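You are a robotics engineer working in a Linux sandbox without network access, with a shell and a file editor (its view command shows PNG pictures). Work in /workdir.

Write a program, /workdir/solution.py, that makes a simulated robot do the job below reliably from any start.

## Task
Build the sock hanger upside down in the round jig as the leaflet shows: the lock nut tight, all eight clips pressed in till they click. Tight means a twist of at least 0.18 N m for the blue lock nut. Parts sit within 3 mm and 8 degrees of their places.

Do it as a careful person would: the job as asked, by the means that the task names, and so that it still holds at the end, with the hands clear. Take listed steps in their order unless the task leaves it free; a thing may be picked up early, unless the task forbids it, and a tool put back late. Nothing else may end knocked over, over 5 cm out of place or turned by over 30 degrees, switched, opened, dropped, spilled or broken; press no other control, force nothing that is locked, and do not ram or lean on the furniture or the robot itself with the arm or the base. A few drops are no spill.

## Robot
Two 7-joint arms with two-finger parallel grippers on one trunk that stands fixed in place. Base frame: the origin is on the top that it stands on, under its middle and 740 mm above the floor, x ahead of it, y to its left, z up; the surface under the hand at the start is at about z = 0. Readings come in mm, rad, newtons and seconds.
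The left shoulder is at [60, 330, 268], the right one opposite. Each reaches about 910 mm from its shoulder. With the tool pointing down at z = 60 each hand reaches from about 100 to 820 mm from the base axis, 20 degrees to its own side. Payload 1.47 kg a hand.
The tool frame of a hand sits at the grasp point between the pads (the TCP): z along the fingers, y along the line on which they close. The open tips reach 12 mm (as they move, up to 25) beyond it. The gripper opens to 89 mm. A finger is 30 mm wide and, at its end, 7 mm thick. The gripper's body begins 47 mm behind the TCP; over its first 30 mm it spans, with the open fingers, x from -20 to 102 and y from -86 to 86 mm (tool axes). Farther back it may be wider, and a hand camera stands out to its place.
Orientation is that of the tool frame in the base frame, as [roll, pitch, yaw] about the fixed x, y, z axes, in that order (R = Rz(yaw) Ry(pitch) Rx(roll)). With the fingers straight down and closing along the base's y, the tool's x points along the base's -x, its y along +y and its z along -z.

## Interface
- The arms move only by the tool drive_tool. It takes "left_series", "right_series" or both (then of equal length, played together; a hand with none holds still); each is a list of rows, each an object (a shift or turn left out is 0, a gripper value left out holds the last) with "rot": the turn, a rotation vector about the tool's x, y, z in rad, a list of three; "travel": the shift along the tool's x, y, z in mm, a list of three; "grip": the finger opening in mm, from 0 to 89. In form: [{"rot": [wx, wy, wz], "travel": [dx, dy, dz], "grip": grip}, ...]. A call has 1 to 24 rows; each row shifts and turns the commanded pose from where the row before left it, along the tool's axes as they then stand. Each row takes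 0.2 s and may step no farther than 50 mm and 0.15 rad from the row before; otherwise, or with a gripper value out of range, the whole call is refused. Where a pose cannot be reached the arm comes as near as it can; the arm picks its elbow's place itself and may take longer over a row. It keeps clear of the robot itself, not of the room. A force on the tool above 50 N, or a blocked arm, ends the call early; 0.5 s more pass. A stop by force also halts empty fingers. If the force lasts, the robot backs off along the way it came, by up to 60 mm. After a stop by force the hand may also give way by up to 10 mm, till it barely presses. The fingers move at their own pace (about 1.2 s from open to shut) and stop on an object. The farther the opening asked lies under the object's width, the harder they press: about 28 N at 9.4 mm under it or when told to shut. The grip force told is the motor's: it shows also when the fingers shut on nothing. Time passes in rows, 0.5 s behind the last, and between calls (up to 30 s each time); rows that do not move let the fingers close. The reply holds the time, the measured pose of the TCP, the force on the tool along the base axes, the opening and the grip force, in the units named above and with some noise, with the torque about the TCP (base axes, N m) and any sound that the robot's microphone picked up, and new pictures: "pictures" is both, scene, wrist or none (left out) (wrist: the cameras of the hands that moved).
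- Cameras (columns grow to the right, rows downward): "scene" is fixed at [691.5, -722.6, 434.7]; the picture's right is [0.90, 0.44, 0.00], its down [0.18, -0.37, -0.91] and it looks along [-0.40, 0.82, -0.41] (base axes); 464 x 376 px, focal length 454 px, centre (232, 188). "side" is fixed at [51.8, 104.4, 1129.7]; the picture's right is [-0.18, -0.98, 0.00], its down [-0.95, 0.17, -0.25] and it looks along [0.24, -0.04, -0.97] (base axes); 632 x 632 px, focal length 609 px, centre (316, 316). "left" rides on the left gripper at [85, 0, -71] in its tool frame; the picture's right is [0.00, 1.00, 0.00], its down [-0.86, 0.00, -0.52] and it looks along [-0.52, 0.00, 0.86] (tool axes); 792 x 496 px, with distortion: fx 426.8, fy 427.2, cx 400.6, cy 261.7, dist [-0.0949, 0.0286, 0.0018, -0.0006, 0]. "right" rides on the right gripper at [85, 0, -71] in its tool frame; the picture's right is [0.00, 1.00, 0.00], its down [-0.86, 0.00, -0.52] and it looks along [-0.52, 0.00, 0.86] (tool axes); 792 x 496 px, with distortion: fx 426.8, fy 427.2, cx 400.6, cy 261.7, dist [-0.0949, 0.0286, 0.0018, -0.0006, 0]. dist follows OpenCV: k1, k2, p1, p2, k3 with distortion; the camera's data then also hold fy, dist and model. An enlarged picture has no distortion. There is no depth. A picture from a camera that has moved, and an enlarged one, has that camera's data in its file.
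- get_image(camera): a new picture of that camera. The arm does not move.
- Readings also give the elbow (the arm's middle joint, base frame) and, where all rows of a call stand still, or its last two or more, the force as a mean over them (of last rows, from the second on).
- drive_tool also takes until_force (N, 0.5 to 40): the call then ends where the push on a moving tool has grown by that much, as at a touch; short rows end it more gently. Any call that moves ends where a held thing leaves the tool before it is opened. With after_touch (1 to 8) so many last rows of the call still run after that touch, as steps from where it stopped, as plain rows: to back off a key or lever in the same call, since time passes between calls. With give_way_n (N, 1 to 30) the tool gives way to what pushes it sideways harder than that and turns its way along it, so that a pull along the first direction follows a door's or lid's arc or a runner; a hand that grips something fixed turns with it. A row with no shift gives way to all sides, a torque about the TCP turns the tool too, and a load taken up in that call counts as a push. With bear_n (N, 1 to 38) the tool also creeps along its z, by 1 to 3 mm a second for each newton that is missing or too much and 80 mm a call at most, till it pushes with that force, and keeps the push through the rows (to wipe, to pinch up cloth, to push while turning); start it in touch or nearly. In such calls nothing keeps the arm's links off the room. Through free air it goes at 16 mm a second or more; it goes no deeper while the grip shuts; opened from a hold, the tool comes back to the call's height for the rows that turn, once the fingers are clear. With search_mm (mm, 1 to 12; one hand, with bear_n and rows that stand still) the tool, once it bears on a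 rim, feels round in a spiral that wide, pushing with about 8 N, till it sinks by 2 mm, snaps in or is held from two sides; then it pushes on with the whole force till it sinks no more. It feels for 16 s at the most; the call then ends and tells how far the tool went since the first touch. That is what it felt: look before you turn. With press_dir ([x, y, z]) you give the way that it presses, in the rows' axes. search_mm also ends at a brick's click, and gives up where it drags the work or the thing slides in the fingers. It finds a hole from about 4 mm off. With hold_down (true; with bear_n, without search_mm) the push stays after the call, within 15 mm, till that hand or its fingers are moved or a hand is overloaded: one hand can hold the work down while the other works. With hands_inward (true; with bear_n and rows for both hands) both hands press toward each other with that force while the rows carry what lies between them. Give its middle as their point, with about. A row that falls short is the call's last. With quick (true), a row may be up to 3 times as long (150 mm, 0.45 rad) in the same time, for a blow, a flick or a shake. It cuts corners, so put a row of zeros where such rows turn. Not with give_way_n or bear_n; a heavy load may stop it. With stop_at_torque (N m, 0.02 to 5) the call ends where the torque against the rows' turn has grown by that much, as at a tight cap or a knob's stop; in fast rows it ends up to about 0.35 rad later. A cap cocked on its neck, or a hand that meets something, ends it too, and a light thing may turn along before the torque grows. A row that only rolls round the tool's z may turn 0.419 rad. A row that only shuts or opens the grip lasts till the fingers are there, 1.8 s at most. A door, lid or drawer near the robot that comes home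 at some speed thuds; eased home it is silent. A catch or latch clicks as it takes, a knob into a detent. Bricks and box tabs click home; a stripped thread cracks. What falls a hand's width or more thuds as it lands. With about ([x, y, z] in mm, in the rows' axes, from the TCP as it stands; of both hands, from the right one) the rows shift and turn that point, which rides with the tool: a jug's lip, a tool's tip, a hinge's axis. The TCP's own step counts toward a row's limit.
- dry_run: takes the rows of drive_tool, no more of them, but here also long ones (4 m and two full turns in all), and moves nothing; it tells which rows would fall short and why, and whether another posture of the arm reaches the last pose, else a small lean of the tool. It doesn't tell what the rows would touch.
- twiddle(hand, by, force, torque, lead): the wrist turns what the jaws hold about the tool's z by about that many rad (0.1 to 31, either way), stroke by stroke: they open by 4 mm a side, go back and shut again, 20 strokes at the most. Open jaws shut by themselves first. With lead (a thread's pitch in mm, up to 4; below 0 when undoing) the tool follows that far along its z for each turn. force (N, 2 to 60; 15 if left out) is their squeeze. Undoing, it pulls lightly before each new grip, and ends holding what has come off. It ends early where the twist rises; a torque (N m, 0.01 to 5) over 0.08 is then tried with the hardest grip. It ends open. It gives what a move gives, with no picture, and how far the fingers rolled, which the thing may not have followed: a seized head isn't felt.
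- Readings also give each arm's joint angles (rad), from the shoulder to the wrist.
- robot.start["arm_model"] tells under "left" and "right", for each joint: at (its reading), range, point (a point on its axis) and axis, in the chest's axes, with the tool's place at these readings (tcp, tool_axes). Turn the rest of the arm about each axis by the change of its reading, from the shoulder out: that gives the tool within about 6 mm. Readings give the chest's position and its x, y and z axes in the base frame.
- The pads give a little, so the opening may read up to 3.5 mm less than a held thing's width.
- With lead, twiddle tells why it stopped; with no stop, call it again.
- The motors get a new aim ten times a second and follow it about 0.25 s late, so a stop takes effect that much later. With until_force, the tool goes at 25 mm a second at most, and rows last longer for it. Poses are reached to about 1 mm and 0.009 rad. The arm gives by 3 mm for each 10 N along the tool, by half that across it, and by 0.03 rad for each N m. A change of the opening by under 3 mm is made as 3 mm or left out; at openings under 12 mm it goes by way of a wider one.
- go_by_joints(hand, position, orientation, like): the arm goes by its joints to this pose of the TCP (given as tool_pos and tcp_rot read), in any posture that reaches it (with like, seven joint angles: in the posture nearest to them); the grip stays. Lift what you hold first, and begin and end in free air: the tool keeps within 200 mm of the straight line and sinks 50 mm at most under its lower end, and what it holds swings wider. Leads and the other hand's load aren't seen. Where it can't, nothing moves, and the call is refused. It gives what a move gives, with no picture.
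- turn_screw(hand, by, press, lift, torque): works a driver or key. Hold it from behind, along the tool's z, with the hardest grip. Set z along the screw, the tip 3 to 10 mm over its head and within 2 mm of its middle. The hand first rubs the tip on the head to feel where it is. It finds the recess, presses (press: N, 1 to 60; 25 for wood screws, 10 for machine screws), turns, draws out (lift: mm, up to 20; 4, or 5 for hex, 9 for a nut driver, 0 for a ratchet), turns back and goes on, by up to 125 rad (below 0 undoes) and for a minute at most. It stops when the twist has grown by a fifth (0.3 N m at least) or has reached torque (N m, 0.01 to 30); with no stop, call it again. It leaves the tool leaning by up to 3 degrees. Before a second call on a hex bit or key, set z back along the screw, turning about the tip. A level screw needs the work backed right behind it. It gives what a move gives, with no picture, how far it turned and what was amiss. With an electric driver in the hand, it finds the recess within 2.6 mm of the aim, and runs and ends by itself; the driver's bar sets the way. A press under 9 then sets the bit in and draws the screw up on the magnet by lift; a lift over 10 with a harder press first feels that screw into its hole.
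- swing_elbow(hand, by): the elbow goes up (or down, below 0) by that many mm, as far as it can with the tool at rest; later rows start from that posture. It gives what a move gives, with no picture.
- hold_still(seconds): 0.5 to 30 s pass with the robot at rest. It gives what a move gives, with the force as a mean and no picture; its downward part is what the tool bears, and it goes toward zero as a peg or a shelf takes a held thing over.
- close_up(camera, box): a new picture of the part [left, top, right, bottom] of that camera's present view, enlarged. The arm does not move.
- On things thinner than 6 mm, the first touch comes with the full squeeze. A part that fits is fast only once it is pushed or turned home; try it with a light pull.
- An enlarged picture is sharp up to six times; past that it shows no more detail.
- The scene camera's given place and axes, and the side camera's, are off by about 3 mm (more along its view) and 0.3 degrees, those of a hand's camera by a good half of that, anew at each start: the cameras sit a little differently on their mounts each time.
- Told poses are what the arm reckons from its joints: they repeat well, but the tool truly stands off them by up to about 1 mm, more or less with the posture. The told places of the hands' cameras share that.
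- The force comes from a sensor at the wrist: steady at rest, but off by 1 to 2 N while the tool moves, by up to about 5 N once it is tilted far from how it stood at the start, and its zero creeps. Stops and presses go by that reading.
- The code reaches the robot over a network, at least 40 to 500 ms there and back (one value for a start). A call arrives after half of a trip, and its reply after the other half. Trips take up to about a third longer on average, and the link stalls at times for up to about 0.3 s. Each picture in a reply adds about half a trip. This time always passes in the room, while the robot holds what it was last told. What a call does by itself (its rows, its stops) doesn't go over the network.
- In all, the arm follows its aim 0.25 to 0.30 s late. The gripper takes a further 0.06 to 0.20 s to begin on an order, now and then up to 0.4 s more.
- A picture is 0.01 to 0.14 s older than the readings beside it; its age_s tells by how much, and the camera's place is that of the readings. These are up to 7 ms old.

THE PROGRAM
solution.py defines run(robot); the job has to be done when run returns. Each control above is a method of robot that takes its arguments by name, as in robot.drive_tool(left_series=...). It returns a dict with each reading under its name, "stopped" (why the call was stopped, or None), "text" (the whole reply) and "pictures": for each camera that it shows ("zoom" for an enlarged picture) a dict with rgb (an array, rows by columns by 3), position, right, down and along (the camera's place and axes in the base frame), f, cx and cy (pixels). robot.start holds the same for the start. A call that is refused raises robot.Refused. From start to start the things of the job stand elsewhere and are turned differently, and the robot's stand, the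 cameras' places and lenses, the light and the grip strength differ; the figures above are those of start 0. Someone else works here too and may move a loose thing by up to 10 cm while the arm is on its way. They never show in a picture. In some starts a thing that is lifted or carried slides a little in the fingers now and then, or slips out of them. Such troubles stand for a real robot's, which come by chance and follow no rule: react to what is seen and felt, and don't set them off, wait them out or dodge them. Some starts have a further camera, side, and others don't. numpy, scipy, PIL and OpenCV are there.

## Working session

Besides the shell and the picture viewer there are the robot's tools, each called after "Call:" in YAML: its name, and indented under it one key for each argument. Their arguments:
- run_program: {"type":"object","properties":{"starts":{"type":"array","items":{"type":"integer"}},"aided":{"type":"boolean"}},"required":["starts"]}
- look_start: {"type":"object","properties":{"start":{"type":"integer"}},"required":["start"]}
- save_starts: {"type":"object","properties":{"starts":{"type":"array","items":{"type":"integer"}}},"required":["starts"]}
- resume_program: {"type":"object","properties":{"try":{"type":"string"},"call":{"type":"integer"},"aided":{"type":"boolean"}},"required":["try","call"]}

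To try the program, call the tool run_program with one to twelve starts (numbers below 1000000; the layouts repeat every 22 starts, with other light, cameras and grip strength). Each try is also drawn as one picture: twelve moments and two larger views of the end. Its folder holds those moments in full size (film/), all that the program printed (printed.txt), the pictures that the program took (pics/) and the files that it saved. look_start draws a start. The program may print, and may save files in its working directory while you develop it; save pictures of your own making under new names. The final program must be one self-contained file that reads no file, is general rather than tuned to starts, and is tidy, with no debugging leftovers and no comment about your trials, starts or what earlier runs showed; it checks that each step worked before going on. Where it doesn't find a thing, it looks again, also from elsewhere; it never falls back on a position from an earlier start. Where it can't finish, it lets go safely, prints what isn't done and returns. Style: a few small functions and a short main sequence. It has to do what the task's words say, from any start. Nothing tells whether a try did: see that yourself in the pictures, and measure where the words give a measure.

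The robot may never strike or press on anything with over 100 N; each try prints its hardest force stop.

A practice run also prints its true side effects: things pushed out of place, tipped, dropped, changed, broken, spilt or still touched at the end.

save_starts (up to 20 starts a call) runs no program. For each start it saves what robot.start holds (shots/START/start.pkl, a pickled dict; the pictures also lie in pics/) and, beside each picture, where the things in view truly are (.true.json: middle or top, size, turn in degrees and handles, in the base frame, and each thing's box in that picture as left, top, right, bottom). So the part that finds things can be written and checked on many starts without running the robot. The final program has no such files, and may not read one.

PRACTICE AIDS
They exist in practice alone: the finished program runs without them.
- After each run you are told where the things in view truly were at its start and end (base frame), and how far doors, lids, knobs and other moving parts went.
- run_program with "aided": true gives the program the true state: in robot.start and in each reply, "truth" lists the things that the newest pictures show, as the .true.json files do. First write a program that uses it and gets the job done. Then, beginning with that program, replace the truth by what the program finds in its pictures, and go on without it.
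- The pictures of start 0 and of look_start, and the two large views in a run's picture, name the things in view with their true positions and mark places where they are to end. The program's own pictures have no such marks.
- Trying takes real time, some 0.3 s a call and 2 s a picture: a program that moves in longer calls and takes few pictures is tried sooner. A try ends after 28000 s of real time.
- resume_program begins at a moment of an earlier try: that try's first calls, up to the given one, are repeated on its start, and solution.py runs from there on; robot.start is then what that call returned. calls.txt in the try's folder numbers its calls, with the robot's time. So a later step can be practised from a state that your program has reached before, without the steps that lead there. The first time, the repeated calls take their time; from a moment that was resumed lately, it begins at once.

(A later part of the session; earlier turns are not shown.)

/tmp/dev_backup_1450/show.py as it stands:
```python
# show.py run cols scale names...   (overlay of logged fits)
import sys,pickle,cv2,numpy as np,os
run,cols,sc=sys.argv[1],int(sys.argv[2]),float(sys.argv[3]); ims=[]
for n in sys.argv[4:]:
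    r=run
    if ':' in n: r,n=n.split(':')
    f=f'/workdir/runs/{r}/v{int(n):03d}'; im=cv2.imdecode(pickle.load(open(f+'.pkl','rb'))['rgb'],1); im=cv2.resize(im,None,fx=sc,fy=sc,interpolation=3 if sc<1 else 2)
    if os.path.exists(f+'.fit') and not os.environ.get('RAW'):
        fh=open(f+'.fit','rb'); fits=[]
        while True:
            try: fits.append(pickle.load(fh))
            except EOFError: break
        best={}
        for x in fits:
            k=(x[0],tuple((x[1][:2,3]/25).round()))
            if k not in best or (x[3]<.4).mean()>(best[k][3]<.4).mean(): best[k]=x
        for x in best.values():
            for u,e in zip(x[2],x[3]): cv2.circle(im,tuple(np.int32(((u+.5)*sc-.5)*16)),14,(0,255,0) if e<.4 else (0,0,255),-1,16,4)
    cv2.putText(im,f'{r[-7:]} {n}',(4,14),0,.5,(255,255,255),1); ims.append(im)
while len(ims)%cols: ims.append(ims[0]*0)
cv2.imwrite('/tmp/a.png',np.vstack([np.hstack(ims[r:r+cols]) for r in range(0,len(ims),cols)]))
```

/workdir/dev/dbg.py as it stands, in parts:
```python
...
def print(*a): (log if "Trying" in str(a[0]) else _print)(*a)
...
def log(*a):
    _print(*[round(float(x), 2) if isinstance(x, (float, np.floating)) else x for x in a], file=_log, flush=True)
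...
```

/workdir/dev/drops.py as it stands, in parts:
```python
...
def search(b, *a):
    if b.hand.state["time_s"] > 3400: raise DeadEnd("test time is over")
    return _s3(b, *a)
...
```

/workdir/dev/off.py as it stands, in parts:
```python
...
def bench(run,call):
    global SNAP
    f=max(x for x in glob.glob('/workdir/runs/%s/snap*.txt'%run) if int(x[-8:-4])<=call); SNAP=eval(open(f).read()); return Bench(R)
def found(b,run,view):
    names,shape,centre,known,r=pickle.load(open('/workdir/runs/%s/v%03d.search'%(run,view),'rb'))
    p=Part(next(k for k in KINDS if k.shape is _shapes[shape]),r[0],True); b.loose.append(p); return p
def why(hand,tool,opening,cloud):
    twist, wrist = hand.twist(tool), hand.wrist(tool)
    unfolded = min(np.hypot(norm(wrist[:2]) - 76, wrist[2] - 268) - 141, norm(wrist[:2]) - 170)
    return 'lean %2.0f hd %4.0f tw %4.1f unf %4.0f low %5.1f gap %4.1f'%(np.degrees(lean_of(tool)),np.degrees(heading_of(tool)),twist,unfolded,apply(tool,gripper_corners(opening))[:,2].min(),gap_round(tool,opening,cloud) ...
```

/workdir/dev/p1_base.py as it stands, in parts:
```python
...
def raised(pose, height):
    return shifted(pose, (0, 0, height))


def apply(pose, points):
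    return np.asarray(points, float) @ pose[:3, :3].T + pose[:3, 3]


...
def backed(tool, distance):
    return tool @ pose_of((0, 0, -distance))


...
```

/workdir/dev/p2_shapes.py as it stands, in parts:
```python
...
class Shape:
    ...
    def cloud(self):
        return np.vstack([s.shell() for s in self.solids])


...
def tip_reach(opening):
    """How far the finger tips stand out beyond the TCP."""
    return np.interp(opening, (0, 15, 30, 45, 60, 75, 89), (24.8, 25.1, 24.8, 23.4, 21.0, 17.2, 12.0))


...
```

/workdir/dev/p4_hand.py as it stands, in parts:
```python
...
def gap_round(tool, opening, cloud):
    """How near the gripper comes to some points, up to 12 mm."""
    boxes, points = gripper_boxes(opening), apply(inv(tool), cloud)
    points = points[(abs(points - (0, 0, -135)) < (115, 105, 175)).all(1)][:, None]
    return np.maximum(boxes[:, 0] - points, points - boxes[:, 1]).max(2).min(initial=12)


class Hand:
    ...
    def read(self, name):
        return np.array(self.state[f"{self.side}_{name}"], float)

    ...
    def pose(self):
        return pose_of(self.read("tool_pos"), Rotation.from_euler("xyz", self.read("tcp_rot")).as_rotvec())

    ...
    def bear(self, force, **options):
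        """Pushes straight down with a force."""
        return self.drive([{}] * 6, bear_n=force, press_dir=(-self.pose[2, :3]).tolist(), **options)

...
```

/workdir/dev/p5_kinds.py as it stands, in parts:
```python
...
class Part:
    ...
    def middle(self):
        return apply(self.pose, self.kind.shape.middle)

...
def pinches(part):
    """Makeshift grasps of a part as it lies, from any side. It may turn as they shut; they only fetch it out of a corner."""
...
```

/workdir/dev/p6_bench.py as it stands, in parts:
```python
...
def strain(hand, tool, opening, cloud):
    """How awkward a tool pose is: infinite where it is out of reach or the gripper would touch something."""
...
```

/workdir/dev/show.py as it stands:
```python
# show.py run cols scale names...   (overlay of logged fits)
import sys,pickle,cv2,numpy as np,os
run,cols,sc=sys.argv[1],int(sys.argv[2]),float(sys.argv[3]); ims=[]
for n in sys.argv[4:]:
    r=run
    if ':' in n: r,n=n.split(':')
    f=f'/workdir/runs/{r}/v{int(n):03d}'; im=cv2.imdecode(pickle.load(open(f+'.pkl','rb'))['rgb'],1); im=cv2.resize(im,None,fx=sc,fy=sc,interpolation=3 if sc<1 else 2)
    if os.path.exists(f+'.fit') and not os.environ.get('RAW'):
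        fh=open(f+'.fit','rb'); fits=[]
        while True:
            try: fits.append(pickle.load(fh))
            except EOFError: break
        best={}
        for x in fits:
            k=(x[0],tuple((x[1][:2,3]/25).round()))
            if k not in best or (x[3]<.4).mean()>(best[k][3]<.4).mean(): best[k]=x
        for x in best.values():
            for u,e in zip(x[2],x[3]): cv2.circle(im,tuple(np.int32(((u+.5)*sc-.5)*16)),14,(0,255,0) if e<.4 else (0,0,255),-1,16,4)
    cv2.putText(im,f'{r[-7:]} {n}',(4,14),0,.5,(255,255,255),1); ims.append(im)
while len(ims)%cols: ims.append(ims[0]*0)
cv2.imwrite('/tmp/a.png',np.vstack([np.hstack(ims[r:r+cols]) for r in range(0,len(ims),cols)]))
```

```bash
cd /workdir; cat > dev/ev2.sh <<'E'
# ev2.sh run [from-pattern] : compact story
grep -E "TROUBLE|SEARCH|LAID|TEST|DROP call|^plan|BUILT|^height|limit at|FINAL|Trace|Error" /workdir/runs/$1/log.txt | python3 -c "
import sys,re
out=[];prev=None
for l in sys.stdin:
    l=re.sub(r' cpu.*','',l.strip()); l=re.sub(r'\.\d*(?=[ \]])',lambda m:m[0] if 0 else m[0][:3],l); l=re.sub(r'\s+',' ',l)
    w=l.split()
    if w[0]=='SEARCH':
        m=re.search(r'score ([\d.]+)( at \[(.*)\] tilt (\d+))?',l); s='S%s:%s'%(w[1][1:],m[1])+('@%s/%s'%(','.join(str(round(float(x))) for x in m[3].split()),m[4]) if float(m[1])>.35 else '')
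    elif w[0]=='plan': s='p('+l.split('] ')[1].replace('lean ','').replace(' -> ','>').replace('table','T')+')'
    elif w[0]=='BUILT': s='B'+w[1][:2]+'\n'
    elif w[0]=='height': s='h'+w[1]
    elif w[0]=='LAID': s='L'+w[-1]
    elif w[0]=='DROP': s='DROP#'+w[2]
    elif w[0]=='TEST': s='test'
    elif w[0]=='TROUBLE': s='' if 'straight' in l or 'slipped' in l else '!'+'_'.join(w[-4:])
    else: s=l[:150]
    out.append(s)
for line in ' '.join(filter(None,out)).split('\n'):
    line=line.strip()
    print(line[-3:] if re.fullmatch(r'(p\([^)]*\) )+h\S+ B\w+',line) else '\n'+line[:${2:-900}],end=' ')
print()"
E
for s in 32 35 37 39 53 29; do echo "=== $s"; sh dev/ev2.sh 048_start$s 750; done
```

```text
=== 32

p(2 0>0) test DROP#34 S011:0.18 S015:0.18 S019:0.8@343,132,42/103 p(2 None) p(0 None) p(0 None) !it_can't_be_taken p(2 None) p(0 None) p(0 None) !it_can't_be_taken S031:0.35 S034:0.24 S038:0.2 S042:0.31 S046:0.24 S050:0.35 S053:0.83@452,-66,12/81 p(2 None) p(0 None) p(0 None) !it_can't_be_taken p(2 None) p(0 None) p(0 None) !it_can't_be_taken S057:0.22 S061:0.8@452,-66,12/81 p(2 None) p(0 None) p(0 None) !it_can't_be_taken p(2 None) p(0 None) p(0 None) !it_can't_be_taken S065:0.18 S069:0.75@453,-66,12/81 p(2 None) p(0 None) p(0 None) !it_can't_be_taken p(2 None) p(0 None) p(0 None) !it_can't_be_taken S073:0.21 S077:0.85@452,-66,12/81 p(2 None) p(0 None) p(0 None) !it_can't_be_taken p(2 None) p(0 None) p(0 None) !it_can't_be_taken S081:0.21  
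=== 35

p(2 0>0) test DROP#32 S010:0.79@499,-128,12/85 p(2 None) p(0 19>T) L0 S014:0.74@358,-320,12/82 p(2 51>31) DROP#89 S018:0.75@433,-284,12/81 p(2 None) p(0 8>T) DROP#116 S022:0.77@409,-401,12/81 p(2 51>31) DROP#140 S026:0.7@407,-395,12/81 p(2 51>31) h-0.05 Bho Bhu Bor Bor 
p(2 0>0) test DROP#290 S049:0.76@332,380,8/89 p(0 1>T) L52 S053:0.9@366,483,8/0 p(2 0>0) h0.33 Bor Bor Bte 
p(3 None) p(3 0>0) h4.14 h-0.1 Bte 
p(2 None) p(2 0>0) test DROP#459 S070:0.74@350,255,6/176 p(0 0>T) L56 S074:0.9@324,359,6/178 p(0 43>T) L64 S078:0.87@309,410,7/2 p(2 8>8) h-0.6 Bte 
p(1 None) p(0 24>T) L24 S085:0.88@320,359,8/1 p(1 1>0) h0.64 Bte Blo 
p(16 24>24) test DROP#741 S099:0.7@274,-199,7/93 p(96 41>52) h0.84 !but_has_not_clicked S104:0.82@431,-14,103/0 p(16 0>0) test DROP#811 S108:0.71@431,-14,101/0 p(16 0>0) h0.37 Bcl Bcl 
p(12 16>16) test DROP#898 S118:0.77@214,-191,42/1 p(12 9>8) h0.57 Bcl Bcl 
p(8 0>0) test DROP#986 S128:0.31 S132:0.47@73,14,7/86 p(48 None) p(0 None) p(0 None) !it_can't_be_taken p(8 0>0) h1.2 Bcl Bcl Bcl 
p(12 None) p(0 None) p(0 None) !it_can't_be_taken S146:0.0 S148:0.45@74,14,7/87 p(12 None) p(0 None) p(0 None) !it_can't_be_taken p(12 None) p(0 None) p(0 None) !it_can't_be_taken S152:0.37@83,12,16/49 S154:0.47@74,14,7/87 p(12 None) p(0 None) p(0 None) !it_can't_be_taken p(12 None) p(0 None) p(0 None) !it_can't_be_taken S158:0.36@89,11,21/35 S160:0.42@74,14,7/87 S164:0.0 S167:0.0 p(2 0>0) !where_it_had_been p(2 None) p(0 None) p(0 None) !it_can't_be_taken p(2 None) p(0 None) p(0 None) !it_can't_be_taken S176:0.37@76,13,8/91 S180:0.0 S184:0.0 S187:0.0 S191:0.0 S195:0.0 p(2 None) p(0 None) p(0 None) !it_can't_be_taken p(2 None) p(0 None) p(0 None) !it_can't_be_taken S202:0.4@73,15,8/93 S206:0.47@73,14,7/87 p(12 None) p(0 None) p(0 None) !it_ 
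=== 37

p(2 0>0) DROP#30 S011:0.8@552,-341,50/0 p(2 0>0) test DROP#57 S015:0.73@535,-247,11/81 p(2 None) p(0 8>T) L0 S019:0.75@359,-560,11/81 p(2 51>31) h44.06 h-0.63 Bho Bhu 
p(4 0>0) test DROP#189 S036:0.82@229,-45,7/2 p(4 None) p(0 32>T) L32 S040:0.82@444,365,8/1 p(4 1>0) h-0.05 Bte Bte Bte Bor Bor Bor 
p(1 None) p(0 16>T) DROP#398 S062:0.61@165,1,8/94 p(0 27>T) !left_hand_fell_short p(0 27>T) !left_hand_fell_short p(0 27>T) !left_hand_fell_short p(0 27>T) !left_hand_fell_short p(0 27>T) !left_hand_fell_short p(0 27>T) !left_hand_fell_short p(0 27>T) !left_hand_fell_short p(0 27>T) !left_hand_fell_short p(0 27>T) !left_hand_fell_short p(0 27>T) !left_hand_fell_short p(0 27>T) !left_hand_fell_short p(0 27>T) !left_hand_fell_short p(0 27>T) !left_hand_fell_short p(0 27>T) !left_hand_fell_short p(0 27>T) !left_hand_fell_short p(0 27>T) !left_hand_fell_short p(0 27>T) !left_hand_fell_short p(0 27>T) !left_hand_fell_short p(0 27>T) !left_hand_fell_short p(0 27>T) !left_hand_fell_short p(0 27>T) !left_hand_fell_short p(0 27>T) !left_hand_fell_sh 
=== 39
Bho 
p(4 0>0) test DROP#58 S014:0.89@517,-238,8/0 p(4 0>0) h-0.86 Bhu Bor Bor 
p(2 0>0) test DROP#177 S033:0.76@399,316,9/2 p(2 16>16) h-0.37 Bor Bor Bte 
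p(3 0>0) test DROP#278 S046:0.79@291,264,8/2 p(3 2>0) h2.23 Bte Bte Bte Blo 
!to_come_off_again L0 S065:0.77@360,360,12/0 S069:0.72@406,92,80/1 p(1 1>0) h0.6 Bor Blo 
p(16 8>8) test DROP#589 S082:0.68@251,-252,23/92 p(96 None) p(0 0>T) L0 S086:0.61@440,-241,9/91 p(96 38>52) h0.61 !but_has_not_clicked S091:0.77@236,49,103/1 p(16 1>0) test DROP#686 S095:0.59@112,32,8/93 p(96 None) p(0 24>T) L24 S099:0.58@440,-322,9/89 p(96 None) p(0 0>T) L0 S103:0.63@438,-241,8/92 p(96 40>52) h0.88 !but_has_not_clicked S108:0.76@236,50,103/0 p(16 0>0) h4.56 Bcl 
p(14 8>8) test DROP#846 S115:0.74@246,-224,24/92 p(84 None) p(0 17>T) L16 S119:0.65@439,-240,8/91 p(84 48>42) h9.48 h1.34 !but_has_not_clicked S125:0.75@236,50,103/0 p(14 0>0) h0.63 Bcl 
p(12 0>0) test DROP#982 S132:0.78@269,-193,23/93 p(72 None) p(0 3>T) L0 S136:0.63@440,-240,8/90 p(72 48>42) h1.05 !but_has_not_clicked S141:0.78@236,50,103/1 p(12 1>0) h0.12 Bcl 
p(10 0>0) h6.31 !but_has_not_clicked S149:0.8@364,173,103/0 p(10 0>0) h0.15 Bcl Bcl Bcl Bcl Bcl 
FINAL [(0.69, -2.5, 0.0), (0.73, -0.0, -0.7), (0.65, -2.0, 2.5), (0.57, -0.3, -2.4), (0.82, -2.9, 0.5), (0.68, 0.6, 1.6), (0.59, -3.5, -0.8), (0.68, 1 FINAL [(0.71, -1.6, -0.1), (0.75, 0.7, -0.6), (0.69, -1.0, 2.5), (0.55, 0.1, -2.1), (0.83, -1.9, -0.3), (0.71, 0.7, 1.7), (0.66, -2.6, -0.2), (0.66, 1 FINAL [(0.69, -1.4, -0.1), (0.68, 0.6, -0.6), (0.66, -1.0, 2.2), (0.47, -0.1, -1.9), (0.74, -1.7, -0.4), (0.69, 0.7, 1.5), (0.55, -2.4, -0.2), (0.65, 
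=== 53

p(2 0>0) test DROP#32 S010:0.67@469,-79,12/81 p(2 29>53) h-2.96 Bho Bhu Bor Bor 
p(2 0>0) test DROP#180 S033:0.74@502,323,9/3 p(2 11>8) h0.3 Bor 
p(1 0>0) DROP#231 S040:0.86@492,393,8/0 p(1 0>0) h0.67 Bor 
p(4 None) p(4 24>24) !get_the_teal_arm p(4 None) p(4 24>24) test DROP#298 S048:0.62@301,338,6/175 p(0 16>T) L52 S052:0.68@340,558,6/178 p(0 43>T) L64 S056:0.64@340,595,8/1 p(4 1>0) h0.83 Bte 
p(3 None) p(3 0>0) !where_it_had_been p(3 None) p(3 8>8) !get_the_teal_arm p(3 None) p(3 8>8) h0.06 Bte Bte 
p(1 None) p(0 32>T) L32 S073:0.74@360,440,7/2 p(1 8>8) h-0.28 Bte Blo 
p(16 8>8) test DROP#655 S087:0.77@284,-91,41/0 p(16 24>24) h1.1 Bcl 
p(14 0>0) p(14 0>0) test DROP#721 S095:0.68@362,-4,7/92 p(84 None) p(0 0>T) L0 S099:0.6@406,-200,7/96 p(84 33>64) h1.04 !but_has_not_clicked S104:0.82@430,86,103/1 p(14 7>8) h7.26 h0.98 Bcl 
p(12 0>0) test DROP#876 S110:0.69@328,-31,25/1 p(12 1>0) h2.35 Bcl Bcl 
p(8 0>0) test DROP#967 S120:0.34 S124:0.37@268,-91,24/90 S128:0.0 S132:0.49@268,-92,23/90 p(48 None) p(0 7>T) L0 S136:0.59@287,-51,35/128 p(48 None) p(0 9>T) L28 S140:0.58@412,-197,7/96 p(48 None) p(0 16>T) L16 S144:0.31 S148:0.71@401,-200,8/92 p(48 40>53) h0.85 !but_has_not_clicked S153:0.72@365,21,103/0 p(8 0>0) h-1.73 Bcl 
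p(6 0>0) p(6 0>0) h6.03 !but_has_not_clicked S162:0.69@364,22,103/0 p(6 0>0) h-0.32 Bcl 
p(4 0>0) !where_it_had_been p(4 0>0) h6.73 Bcl 
p(2 30>30) p(2 30>30) !where_it_had_been p(2 None) p(0 None) p(0 None) !it_can't_be_taken p(2 None) p(0 None) p(0 None) !it_can't_be_taken S182:0.0 S186:0.0 S188:0.0 S192:0.0 S196:0.0 S200:0.0 S204:0.0 S208:0.0 p(2 None) p(0 None) p(0 None) !it_can't_be_taken p(2 None) p(0 None) p(0 None) !it_can't_be_taken S215:0.0 S218:0.0 S220:0.0 S224:0.0 S228:0.37@302,84,100/3 S231:0.0 S235:0.0 S239:0.0 p(2 None) p(0 None) p(0 None) !it_can't_be_taken p(2 None) p(0 None) p(0 None) !it_can't_be_taken S246:0.0 S249:0.0 S251:0.0 S255:0.0 S259:0.0 S261:0.0 S265:0.0 S269:0.0 p(2 None) p(0 None) p(0 None) !it_can't_be_taken p(2 None) p(2 None) p(0 None) p(0 None) !it_can't_be_taken S276:0.0 S278:0.0 S280:0.0 S284:0.0 S288:0.0 S290:0.0 S294:0.0 S298:0.0 p(2 N 
=== 29

p(2 0>0) test DROP#32 S010:0.7@388,-254,12/87 p(2 None) p(0 0>T) L4 S014:0.8@317,-480,11/82 p(2 51>31) h1.43 Bho Bhu 
p(4 31>31) test DROP#163 S032:0.73@360,277,6/176 p(0 41>T) L64 S036:0.65@568,285,9/90 p(0 1>T) L52 S040:0.84@557,244,8/1 p(4 1>0) h0.88 Bor Bor Bor Bor Bte Bte Bte 
p(1 0>0) test DROP#429 S065:0.87@399,151,7/1 p(1 1>0) h0.22 Bte Blo 
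p(16 24>24) test DROP#587 S079:0.55@157,-355,8/89 p(96 None) p(0 None) p(0 None) p(0 None) !it_can't_be_taken p(16 24>24) h0.72 Bcl 
p(14 24>24) test DROP#671 S087:0.64@93,-146,7/92 p(84 41>52) h1.13 !but_has_not_clicked S092:0.79@431,-116,103/0 p(14 0>0) h0.12 Bcl 
p(12 8>8) p(12 16>16) test DROP#773 S100:0.81@230,-185,41/1 p(12 None) p(0 0>T) L0 S104:0.84@361,-400,25/0 p(12 0>0) h0.9 Bcl Bcl 
p(8 8>8) test DROP#893 S114:0.8@251,-261,23/92 p(48 None) p(0 16>T) L16 S118:0.62@356,-393,9/88 p(48 None) p(0 0>T) L0 S122:0.59@360,-402,9/89 p(48 None) p(0 0>T) L4 S126:0.59@362,-401,8/91 p(48 39>52) h1.15 !but_has_not_clicked S131:0.77@365,77,103/0 p(8 0>0) h0.84 Bcl 
p(6 8>8) !where_it_had_been p(6 8>8) !where_it_had_been p(6 8>8) h0.79 Bcl 
p(24 None) p(0 None) p(0 None) !it_can't_be_taken S152:0.75@242,-239,30/0 p(4 8>8) h-0.14 Bcl 
p(2 8>8) !where_it_had_been p(2 8>8) !where_it_had_been p(2 0>0) !where_it_had_been p(2 8>8) !where_it_had_been S181:0.0 S185:0.0 S189:0.0 S193:0.0 S197:0.66@157,-355,8/91 p(12 None) p(0 None) p(0 None) !it_can't_be_taken p(12 None) p(0 None) p(0 None) !it_can't_be_taken S201:0.63@157,-356,7/92 p(12 None) p(0 None) p(0 None) !it_can't_be_taken p(12 None) p(0 None) p(0 None) !it_can't_be_taken S205:0.62@157,-356,8/91 p(12 None) p(0 None) p(0 None) !it_can't_be_taken p(12 None) p(0 None) p(0 None) !it_can't_be_taken S209:0.64@156,-355,7/93 p(12 None) p(0 None) p(0 None) !it_can't_be_taken p(12 None) p(0 None) p(0 None) !it_can't_be_taken S213:0.57@157,-355,8/89 p(12 None) p(0 None) p(0 None) !it_can't_be_taken p(12 None) p(0 None) p(0 None) ! 
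```

```bash
cd /workdir; RAW=1 python3 dev/show.py 048_start32 4 0.5 54 55 048_start35:133 048_start35:134 048_start29:198 048_start29:199 048_start37:63 048_start37:64; grep -n -B12 "DROP call 398" runs/048_start37/log.txt | grep -v "fit " | cut -c1-200; grep -A8 "SEARCH v062" runs/048_start37/log.txt | cut -c1-330
```

```text
296-BUILT orange arm [14.99 16.40 72.00 | 0.00 -0.01 44.24]
297-ADVANCE 384 8
298-plan teal arm [124. -12.   8.] 1 None cpu 0.17
299-plan teal arm [124. -12.   8.] 0 lean 16 -> table cpu 2.97
300-look v061 left 629.5 [125.5 -75.3  77.5] hd -72 J [ 1.   0.3  0.4  2.2 -0.1  1.   0.2]
303-  . l 634.0 drive 7 {'until_force': 4} [122.4 -61.6  28.8] F [ 0.4 -0.5 -0.3] T [0.1  0.06 0.01] w 32.5 J3 0.4 
304-  . l 635.4 drive 1 {} [122.1 -61.7  29.9] F [ 0.6 -0.5  0.2] T [0.07 0.05 0.  ] w 17.1 J3 0.4 
305-  . l 636.8 drive 4 {'until_force': 12} [122.1 -61.2  47.4] F [ 0.5 -0.4 -0.5] T [0.08 0.08 0.  ] w 17.1 J3 0.4 
306-TROUBLE the teal arm slipped out of the fingers
307:  DROP call 398 640.1 [242.2 -11.1 142. ] 0, 1.0]] heard: thud stopped in row 6 (left hand): the held thing left the tool; the commanded pose is now the measured one
SEARCH v062 4 teal [242.2 -11.1 142. ] score 0.61 at [165.13   0.94   8.23] tilt 94 cpu 9.02
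plan teal arm [165.   1.   8.] 0 lean 27 -> table cpu 3.22
  . l 686.4 go_by 0 {'position': [330.0, 450.0, 280.0], 'like': [-0.4182243295792293, -0.65, 0.0, 2.4, 0.0, 1.35, -0.41822432957922917], 'orientation': [3.141592653589793, 0.0, 0.0]} [330.5 449.7 279.9] F [ 0.3 -0.4 -0.2] T [0.07 0.04 0.  ] w 44.7 J3 -0.0 
TROUBLE the left hand fell short
Trying again: the left hand fell short.
ADVANCE 422 8
plan teal arm [165.   1.   8.] 0 lean 27 -> table cpu 2.78
  . l 709.8 go_by 0 {'position': [330.0, 450.0, 280.0], 'like': [-0.4182243295792293, -0.65, 0.0, 2.4, 0.0, 1.35, -0.41822432957922917], 'orientation': [3.141592653589793, 0.0, 0.0]} [329.6 450.4 280.2] F [ 0.5 -0.2  0.1] T [ 0.03  0.07 -0.01] w 44.7 J3 -0.0 
TROUBLE the left hand fell short
```

View /tmp/a.png

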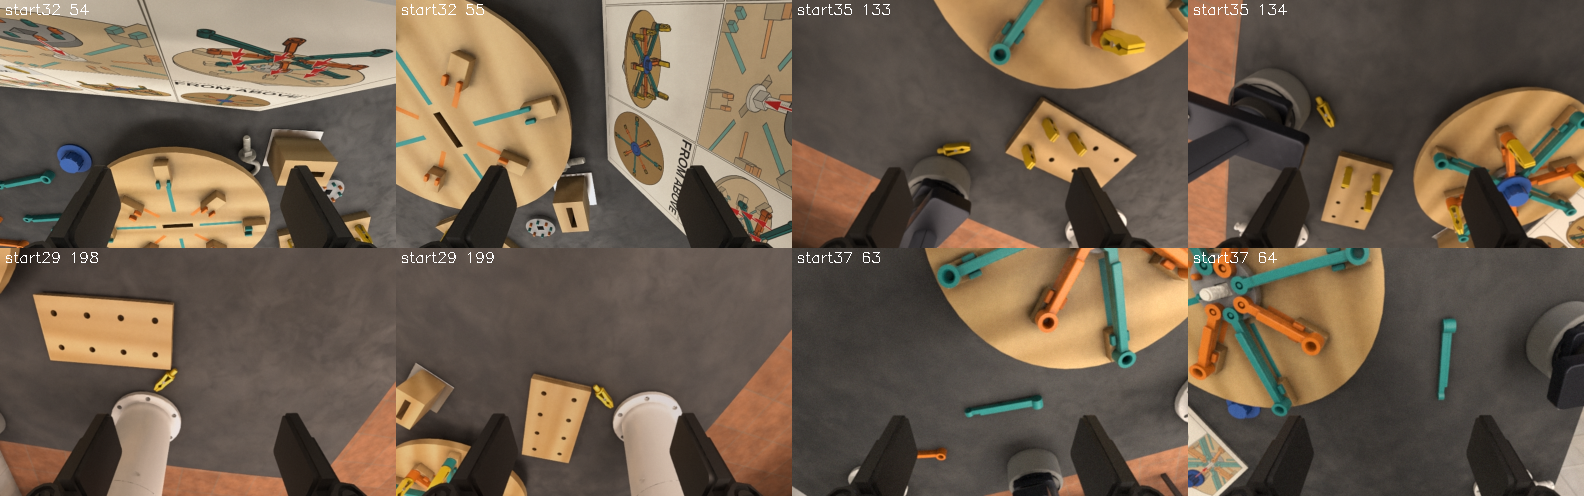

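```bash
cd /workdir; cat > /tmp/t.py <<'E'
exec(open('/workdir/dev/off.py').read())
import collections
def callof(run,view):
    L=open('/workdir/runs/%s/log.txt'%run).read().split('\n'); i=next(k for k,l in enumerate(L) if l.startswith('SEARCH v%03d'%view))
    return int(next(l for l in L[i::-1] if l.startswith('ADVANCE')).split()[1])
for run,view in (('048_start32',53),('048_start32',19),('047_start17',19),('048_start35',206),('048_start29',197),('048_start29',79)):
    b=bench(run,callof(run,view)); p=found(b,run,view); cl=b.cloud(p)
    for side in ('right','left'):
        h=b.hand=b.hands[side]
        if h.jig is None: h.jig=b.jig
        res=[]
        for g in p.grasps+pinches(p):
            t=p.pose@g.tool; tips=apply(t,[(0,s*(g.opening/2+3.5),tip_reach(g.opening)) for s in (1,-1)])-h.shoulder
            if strain(h,t,g.opening,np.zeros((0,3)))<np.inf: res.append((gap_round(t,g.opening,cl),min(gap_round(raised(backed(t,50),u),g.width+30,cl) for u in (0,30)),min(strain(h,raised(backed(t,50),u),g.width+30,np.zeros((0,3))) for u in (0,30)),g.width,why(h,t,g.opening,cl)))
        res.sort(key=lambda r:-min(r[:2])); print(run,view,side,len(res),p.middle.round())
        for r in res[:2]: print('    %.1f %.1f %.1f w%.0f %s'%r)
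E
python3 /tmp/t.py
```

```text
048_start32 53 right 322 [452. -66.  12.]
    -2.6 6.8 0.3 w69 lean 16 hd  126 tw  1.8 unf  259 low   4.9 gap -2.6
    -5.2 4.3 0.3 w11 lean  7 hd    6 tw -0.4 unf  269 low   7.6 gap -5.2
048_start32 53 left 343 [452. -66.  12.]
    -2.2 5.8 0.9 w11 lean 17 hd -174 tw -2.3 unf  429 low   7.8 gap -2.2
    -2.3 5.8 0.9 w11 lean 17 hd -174 tw -2.3 unf  429 low   5.3 gap -2.3
048_start32 19 right 358 [343. 132.  42.]
    -5.6 4.1 0.3 w28 lean  0 hd   72 tw  0.2 unf  336 low  29.1 gap -5.6
    -5.6 10.0 0.3 w62 lean 24 hd  162 tw  1.6 unf  302 low  30.8 gap -5.6
048_start32 19 left 309 [343. 132.  42.]
    -5.6 4.1 0.3 w28 lean  0 hd -108 tw -1.3 unf  120 low  29.1 gap -5.6
    -5.6 4.1 0.3 w28 lean  0 hd   72 tw  1.8 unf  120 low  29.1 gap -5.6
047_start17 19 right 375 [463. -50.  11.]
    -2.8 2.8 0.3 w11 lean 18 hd  -54 tw -1.3 unf  248 low   6.7 gap -2.8
    -2.8 2.8 0.3 w11 lean 18 hd  126 tw  1.8 unf  248 low   6.7 gap -2.8
047_start17 19 left 301 [463. -50.  11.]
    -2.8 2.8 0.3 w11 lean 18 hd  -54 tw -0.1 unf  428 low   6.7 gap -2.8
    -3.1 2.3 0.3 w11 lean  8 hd  -54 tw -0.1 unf  362 low   4.1 gap -3.1
048_start35 206 right 288 [73. 14.  7.]
    -3.1 -0.7 0.3 w34 lean 32 hd    0 tw -1.1 unf  160 low   1.0 gap -3.1
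    -3.1 9.2 0.6 w51 lean 36 hd   36 tw -0.6 unf  238 low   1.7 gap -3.1
048_start35 206 left 287 [73. 14.  7.]
    -3.1 -0.7 0.3 w34 lean 32 hd    0 tw  1.1 unf  138 low   1.0 gap -3.1
    -3.1 9.2 0.6 w51 lean 36 hd   36 tw  1.7 unf   52 low   1.7 gap -3.1
048_start29 197 right 15 [ 157. -355.    8.]
    -1.8 12.0 0.3 w27 lean 32 hd    0 tw  0.1 unf   26 low   3.2 gap -1.8
    -2.6 12.0 0.3 w24 lean 32 hd    0 tw  0.1 unf   32 low   2.9 gap -2.6
048_start29 197 left 500 [ 157. -355.    8.]
    6.7 12.0 0.3 w43 lean 24 hd   18 tw  1.6 unf  465 low   3.9 gap  6.7
    4.7 12.0 2.0 w20 lean 44 hd  180 tw -1.9 unf  514 low   2.7 gap  4.7
048_start29 79 right 15 [ 157. -355.    8.]
    -2.8 12.0 0.6 w16 lean 36 hd  -18 tw -0.0 unf   54 low   0.8 gap -2.8
    -2.9 12.0 0.6 w18 lean 36 hd  -18 tw -0.0 unf   47 low   0.8 gap -2.9
048_start29 79 left 472 [ 157. -355.    8.]
    4.3 12.0 2.2 w21 lean 44 hd  162 tw -2.2 unf  561 low   0.9 gap  4.3
    1.6 12.0 0.3 w50 lean 32 hd -144 tw -1.3 unf  422 low   2.2 gap  1.6
```

```bash
cd /workdir; grep -h FINAL runs/02[0-9]*/log.txt runs/048*/log.txt | sed -e 's/np.float64//g; s/[(),]//g' | cut -c1-150; grep -E "^ARM|BUILT lock|fit measure NUT|twidd|flange|BUILT clip" runs/048_start39/log.txt | sed -e "s/{'by.*0.26}//" | cut -c1-125 | awk '/^ARM/{a=a" "$2":"$3"/"$4; next} a{print "ARMS"a; a=""} {print}'
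```

```text
FINAL [0.7 -1.6 0.4 0.76 -2.0 -0.4 0.64 -0.8 0.8 0.59 -0.4 1.2 0.75 -0.0 -0.2 0.73 -0.3 1.1 0.63 -2.0 1.6 0.66 -1.1 -0.7 0.59 -0.5 0.1]
FINAL [0.68 -0.5 -0.0 0.64 -0.9 -0.4 0.76 0.4 0.7 0.66 -0.4 0.9 0.64 0.6 -0.9 0.64 0.7 0.7 0.6 -1.2 0.9 0.55 -0.1 -1.0 0.65 -0.2 0.7]
FINAL [0.66 -3.5 0.5 0.65 0.7 1.1 0.62 -1.7 3.1 0.75 -1.2 -1.8 0.66 -1.9 3.8 0.55 -0.7 -2.7 0.64 -3.9 0.5 0.75 -3.3 0.7 0.57 0.8 0.9]
FINAL [0.67 -1.5 0.1 0.72 -0.1 1.4 0.65 -0.4 1.6 0.7 -0.8 -0.4 0.63 -1.6 1.6 0.56 -0.3 -1.7 0.67 -2.3 -0.6 0.74 -1.4 0.7 0.59 1.0 0.3]
FINAL [0.73 -2.3 0.4 0.71 -1.9 0.7 0.61 -0.9 -0.6 0.74 -0.8 1.8 0.68 -1.8 2.1 0.71 -1.3 -1.4 0.71 -0.1 0.4 0.81 -2.7 0.5 0.78 -0.3 0.2]
FINAL [0.71 -1.4 -0.0 0.81 -0.9 0.7 0.75 -0.9 -0.1 0.7 0.1 1.3 0.65 -1.3 1.1 0.68 -0.6 -1.6 0.79 -0.2 0.1 0.72 -1.6 -0.4 0.67 0.7 -0.4]
FINAL [0.66 -1.6 0.2 0.6 -0.2 0.3 0.62 -0.7 1.0 0.6 -0.8 -0.5 0.6 -1.5 2.0 0.67 -1.7 -0.9 0.73 -0.1 -1.2 0.62 -2.0 0.8 0.7 -3.4 1.1]
FINAL [0.67 -1.0 0.1 0.76 -0.6 0.1 0.67 0.1 1.3 0.62 -0.8 -0.1 0.68 -1.5 1.4 0.47 -1.1 -1.1 0.6 0.4 -1.1 0.71 -1.7 1.0 0.56 -2.8 -0.3]
FINAL [0.65 -1.3 -0.5 0.58 -2.4 -0.7 0.69 -0.4 -1.5 0.71 -1.5 0.9 0.66 -0.4 0.5 0.47 -0.8 -1.9 0.76 -1.5 -0.4 0.73 -0.3 0.4 0.64 -0.4 -1.9]
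FINAL [0.66 -0.6 -0.3 0.62 -1.5 -0.6 0.7 0.1 -0.9 0.55 -0.8 1.0 0.64 0.5 1.1 0.55 -0.3 -1.5 0.73 -0.6 0.1 0.72 0.3 0.5 0.65 0.6 -1.7]
FINAL [0.7 -1.8 0.3 0.71 -1.5 0.1 0.68 0.9 0.8 0.62 -2.0 0.2 0.57 0.7 0.1 0.6 -0.1 -1.2 0.61 -0.5 1.7 0.54 -1.0 1.3 0.53 -0.9 -1.1]
FINAL [0.69 -0.8 0.3 0.73 -0.4 0.5 0.69 0.9 1.0 0.6 -1.0 -0.2 0.62 0.8 -0.1 0.65 0.7 -0.9 0.6 0.2 1.2 0.59 -0.2 1.1 0.52 0.1 -1.2]
FINAL [0.64 -1.2 0.0 0.66 -1.6 0.4 0.53 -0.8 -0.6 0.62 -0.1 1.6 0.54 -0.9 0.9 0.6 -0.2 -1.0 0.52 -0.2 -0.2 0.57 -1.4 -0.4 0.78 0.3 0.3]
FINAL [0.73 -1.5 0.2 0.74 -1.3 1.0 0.7 -1.7 0.7 0.7 0.0 1.9 0.72 -1.2 -0.2 0.51 0.2 -1.5 0.78 -0.9 0.8 0.58 -1.5 -0.2 0.55 0.5 0.3]
FINAL [0.71 -0.8 0.1 0.76 -0.4 0.3 0.69 -0.8 0.8 0.67 0.5 1.4 0.77 -0.2 -0.5 0.51 0.5 -1.3 0.76 0.3 0.8 0.63 -0.9 -0.1 0.56 0.7 0.1]
FINAL [0.67 -1.1 0.3 0.65 -0.8 1.0 0.63 -1.3 0.5 0.62 -0.8 -1.4 0.68 0.2 1.3 0.61 -0.5 0.4 0.5 -0.9 0.6 0.69 -2.2 -0.2 0.77 -0.3 0.1]
FINAL [0.69 -2.5 0.0 0.73 -0.0 -0.7 0.65 -2.0 2.5 0.57 -0.3 -2.4 0.82 -2.9 0.5 0.68 0.6 1.6 0.59 -3.5 -0.8 0.68 1.2 0.6 0.7 -1.2 2.7]
FINAL [0.71 -1.6 -0.1 0.75 0.7 -0.6 0.69 -1.0 2.5 0.55 0.1 -2.1 0.83 -1.9 -0.3 0.71 0.7 1.7 0.66 -2.6 -0.2 0.66 1.3 0.2 0.73 -0.6 2.1]
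FINAL [0.69 -1.4 -0.1 0.68 0.6 -0.6 0.66 -1.0 2.2 0.47 -0.1 -1.9 0.74 -1.7 -0.4 0.69 0.7 1.5 0.55 -2.4 -0.2 0.65 1.1 0.4 0.65 -0.5 2.0]
   fit measure NUT 0.68 n155 d [0.41 -0.12 0.00 | 0.00 0.01 0.72]
BUILT lock nut [-0.47 -0.67 89.00 | 0.01 -0.00 -179.28]
   fit measure NUT 0.58 n155 d [-0.26 0.06 -0.01 | -0.00 0.00 2.97]
ARMS 7:0.68/8.08 1:0.57/0.9 3:0.49/0.77 5:0.57/1.09 0:0.68/1.86 2:0.56/2.07 4:0.65/1.62 6:0.63/2.33
   fit measure NUT 0.68 n155 d [0.02 0.26 0.00 | 0.00 0.01 0.99]
BUILT lock nut [0.20 -0.18 89.00 | -0.01 0.00 120.99]
   fit measure NUT 0.60 n154 d [-0.28 0.15 -0.01 | -0.00 0.00 1.16]
ARMS 1:0.58/0.78 3:0.53/0.56 5:0.65/0.89 0:0.69/1.28 2:0.57/2.14 4:0.67/1.58 6:0.65/1.93 7:0.7/0.57
  . l 1022.2 twidd 0  [365.3  51.6 119.6] F [ 0.1 -0.1  0. ] T [-0.01  0.02 -0.03] w 43.7 J3 0.4 fingers rolled: 2.007 stroke
  . l 1035.8 twidd 0  [364.9  51.2 119.5] F [0.  0.  0.3] T [-0.03  0.01 -0.03] w 44.0 J3 0.4 fingers rolled: 2.007 strokes: 
  . l 1049.7 twidd 0  [365.1  51.1 118.6] F [ 0.2 -0.3  0.1] T [ 0.01  0.04 -0.02] w 44.0 J3 0.4 fingers rolled: 2.007 stroke
  . l 1063.2 twidd 0  [365.1  51.  118.3] F [ 0.3 -0.1  0.1] T [-0.01  0.06 -0.03] w 42.9 J3 0.4 fingers rolled: 2.007 stroke
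  . l 1076.8 twidd 0  [365.3  50.7 117.7] F [ 0.2 -0.2  0.2] T [ 0.    0.03 -0.02] w 42.5 J3 0.4 fingers rolled: 2.007 stroke
  . l 1090.4 twidd 0  [365.2  50.7 117.3] F [0. 0. 0.] T [-0.03  0.   -0.03] w 42.5 J3 0.4 fingers rolled: 2.007 strokes: 2
  . l 1104.2 twidd 0  [365.6  50.8 117.1] F [0.1 0.1 0. ] T [-0.04  0.03 -0.03] w 43.7 J3 0.4 fingers rolled: 2.007 strokes: 
  . l 1117.9 twidd 0  [365.1  50.4 116.2] F [-0.2 -0.2  0.2] T [ 0.   -0.02 -0.03] w 44.0 J3 0.4 fingers rolled: 2.007 stroke
  . l 1131.5 twidd 0  [365.1  50.4 116.2] F [-0.2  0.2  0. ] T [-0.06 -0.02 -0.03] w 44.0 J3 0.4 fingers rolled: 2.007 stroke
  . l 1145.2 twidd 0  [365.1  50.6 115.1] F [0.2 0.1 0.2] T [-0.04  0.03 -0.03] w 42.5 J3 0.4 fingers rolled: 2.007 strokes: 
  . l 1158.9 twidd 0  [364.6  50.3 114.9] F [ 0.2  0.  -0.1] T [-0.02  0.03 -0.03] w 42.5 J3 0.4 fingers rolled: 2.007 stroke
  . l 1173.0 twidd 0  [365.4  50.5 114.8] F [ 0.4 -0.2 -0.2] T [-0.01  0.06 -0.03] w 42.5 J3 0.4 fingers rolled: 2.007 stroke
  . l 1186.8 twidd 0  [365.2  50.5 113.6] F [ 0.2 -0.3  0.1] T [ 0.02  0.04 -0.04] w 44.0 J3 0.4 fingers rolled: 2.007 stroke
  . l 1200.5 twidd 0  [365.   50.5 113.4] F [ 0.1 -0.1  0.1] T [-0.01  0.03 -0.03] w 44.0 J3 0.4 fingers rolled: 2.007 stroke
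  . l 1214.2 twidd 0  [365.1  50.8 113.3] F [ 0.  -0.1  0.2] T [-0.02  0.01 -0.02] w 43.7 J3 0.4 fingers rolled: 2.007 stroke
  . l 1227.9 twidd 0  [365.   50.8 112.4] F [0.  0.  0.3] T [-0.02  0.   -0.03] w 42.5 J3 0.4 fingers rolled: 2.007 strokes: 
  . l 1241.5 twidd 0  [365.1  50.2 112.2] F [-0.2 -0.1 -0.2] T [ 0.   -0.02 -0.03] w 42.5 J3 0.4 fingers rolled: 2.007 stroke
  . l 1255.4 twidd 0  [365.1  50.1 111.3] F [-0.1  0.  -0.1] T [-0.03  0.01 -0.03] w 43.7 J3 0.4 fingers rolled: 2.007 stroke
  . l 1269.0 twidd 0  [365.2  50.6 111. ] F [-0.2 -0.2  0.3] T [ 0.01 -0.01 -0.04] w 44.0 J3 0.4 fingers rolled: 2.007 stroke
  . l 1287.0 twidd 0  [365.1  50.7 111.3] F [ 0.1 -0.2  0.1] T [ 0.    0.02 -0.03] w 44.0 J3 0.4 fingers rolled: 0.035 stroke
flange -0.2 79.44
BUILT clip [65.19 66.53 87.00 | 0.00 0.00 44.32]
BUILT clip [-65.54 64.67 87.00 | 0.00 0.00 -47.83]
BUILT clip [-64.29 -65.11 87.00 | -0.01 0.00 -137.81]
BUILT clip [124.46 0.61 86.99 | -0.00 0.00 -179.73]
BUILT clip [-0.06 128.97 86.96 | -0.00 0.00 90.00]
BUILT clip [-130.27 -0.09 87.00 | 0.00 0.00 -1.34]
BUILT clip [0.54 -127.09 87.00 | 0.00 0.00 -89.37]
BUILT clip [63.62 -62.34 87.00 | -0.00 0.00 134.13]
   fit measure NUT 0.69 n148 d [1.35 2.15 -0.00 | 0.00 0.01 -2.22]
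   fit measure NUT 0.71 n148 d [0.73 1.48 -0.00 | 0.00 0.00 -3.10]
   fit measure NUT 0.69 n148 d [0.55 1.33 -0.00 | -0.00 0.00 -1.47]
```

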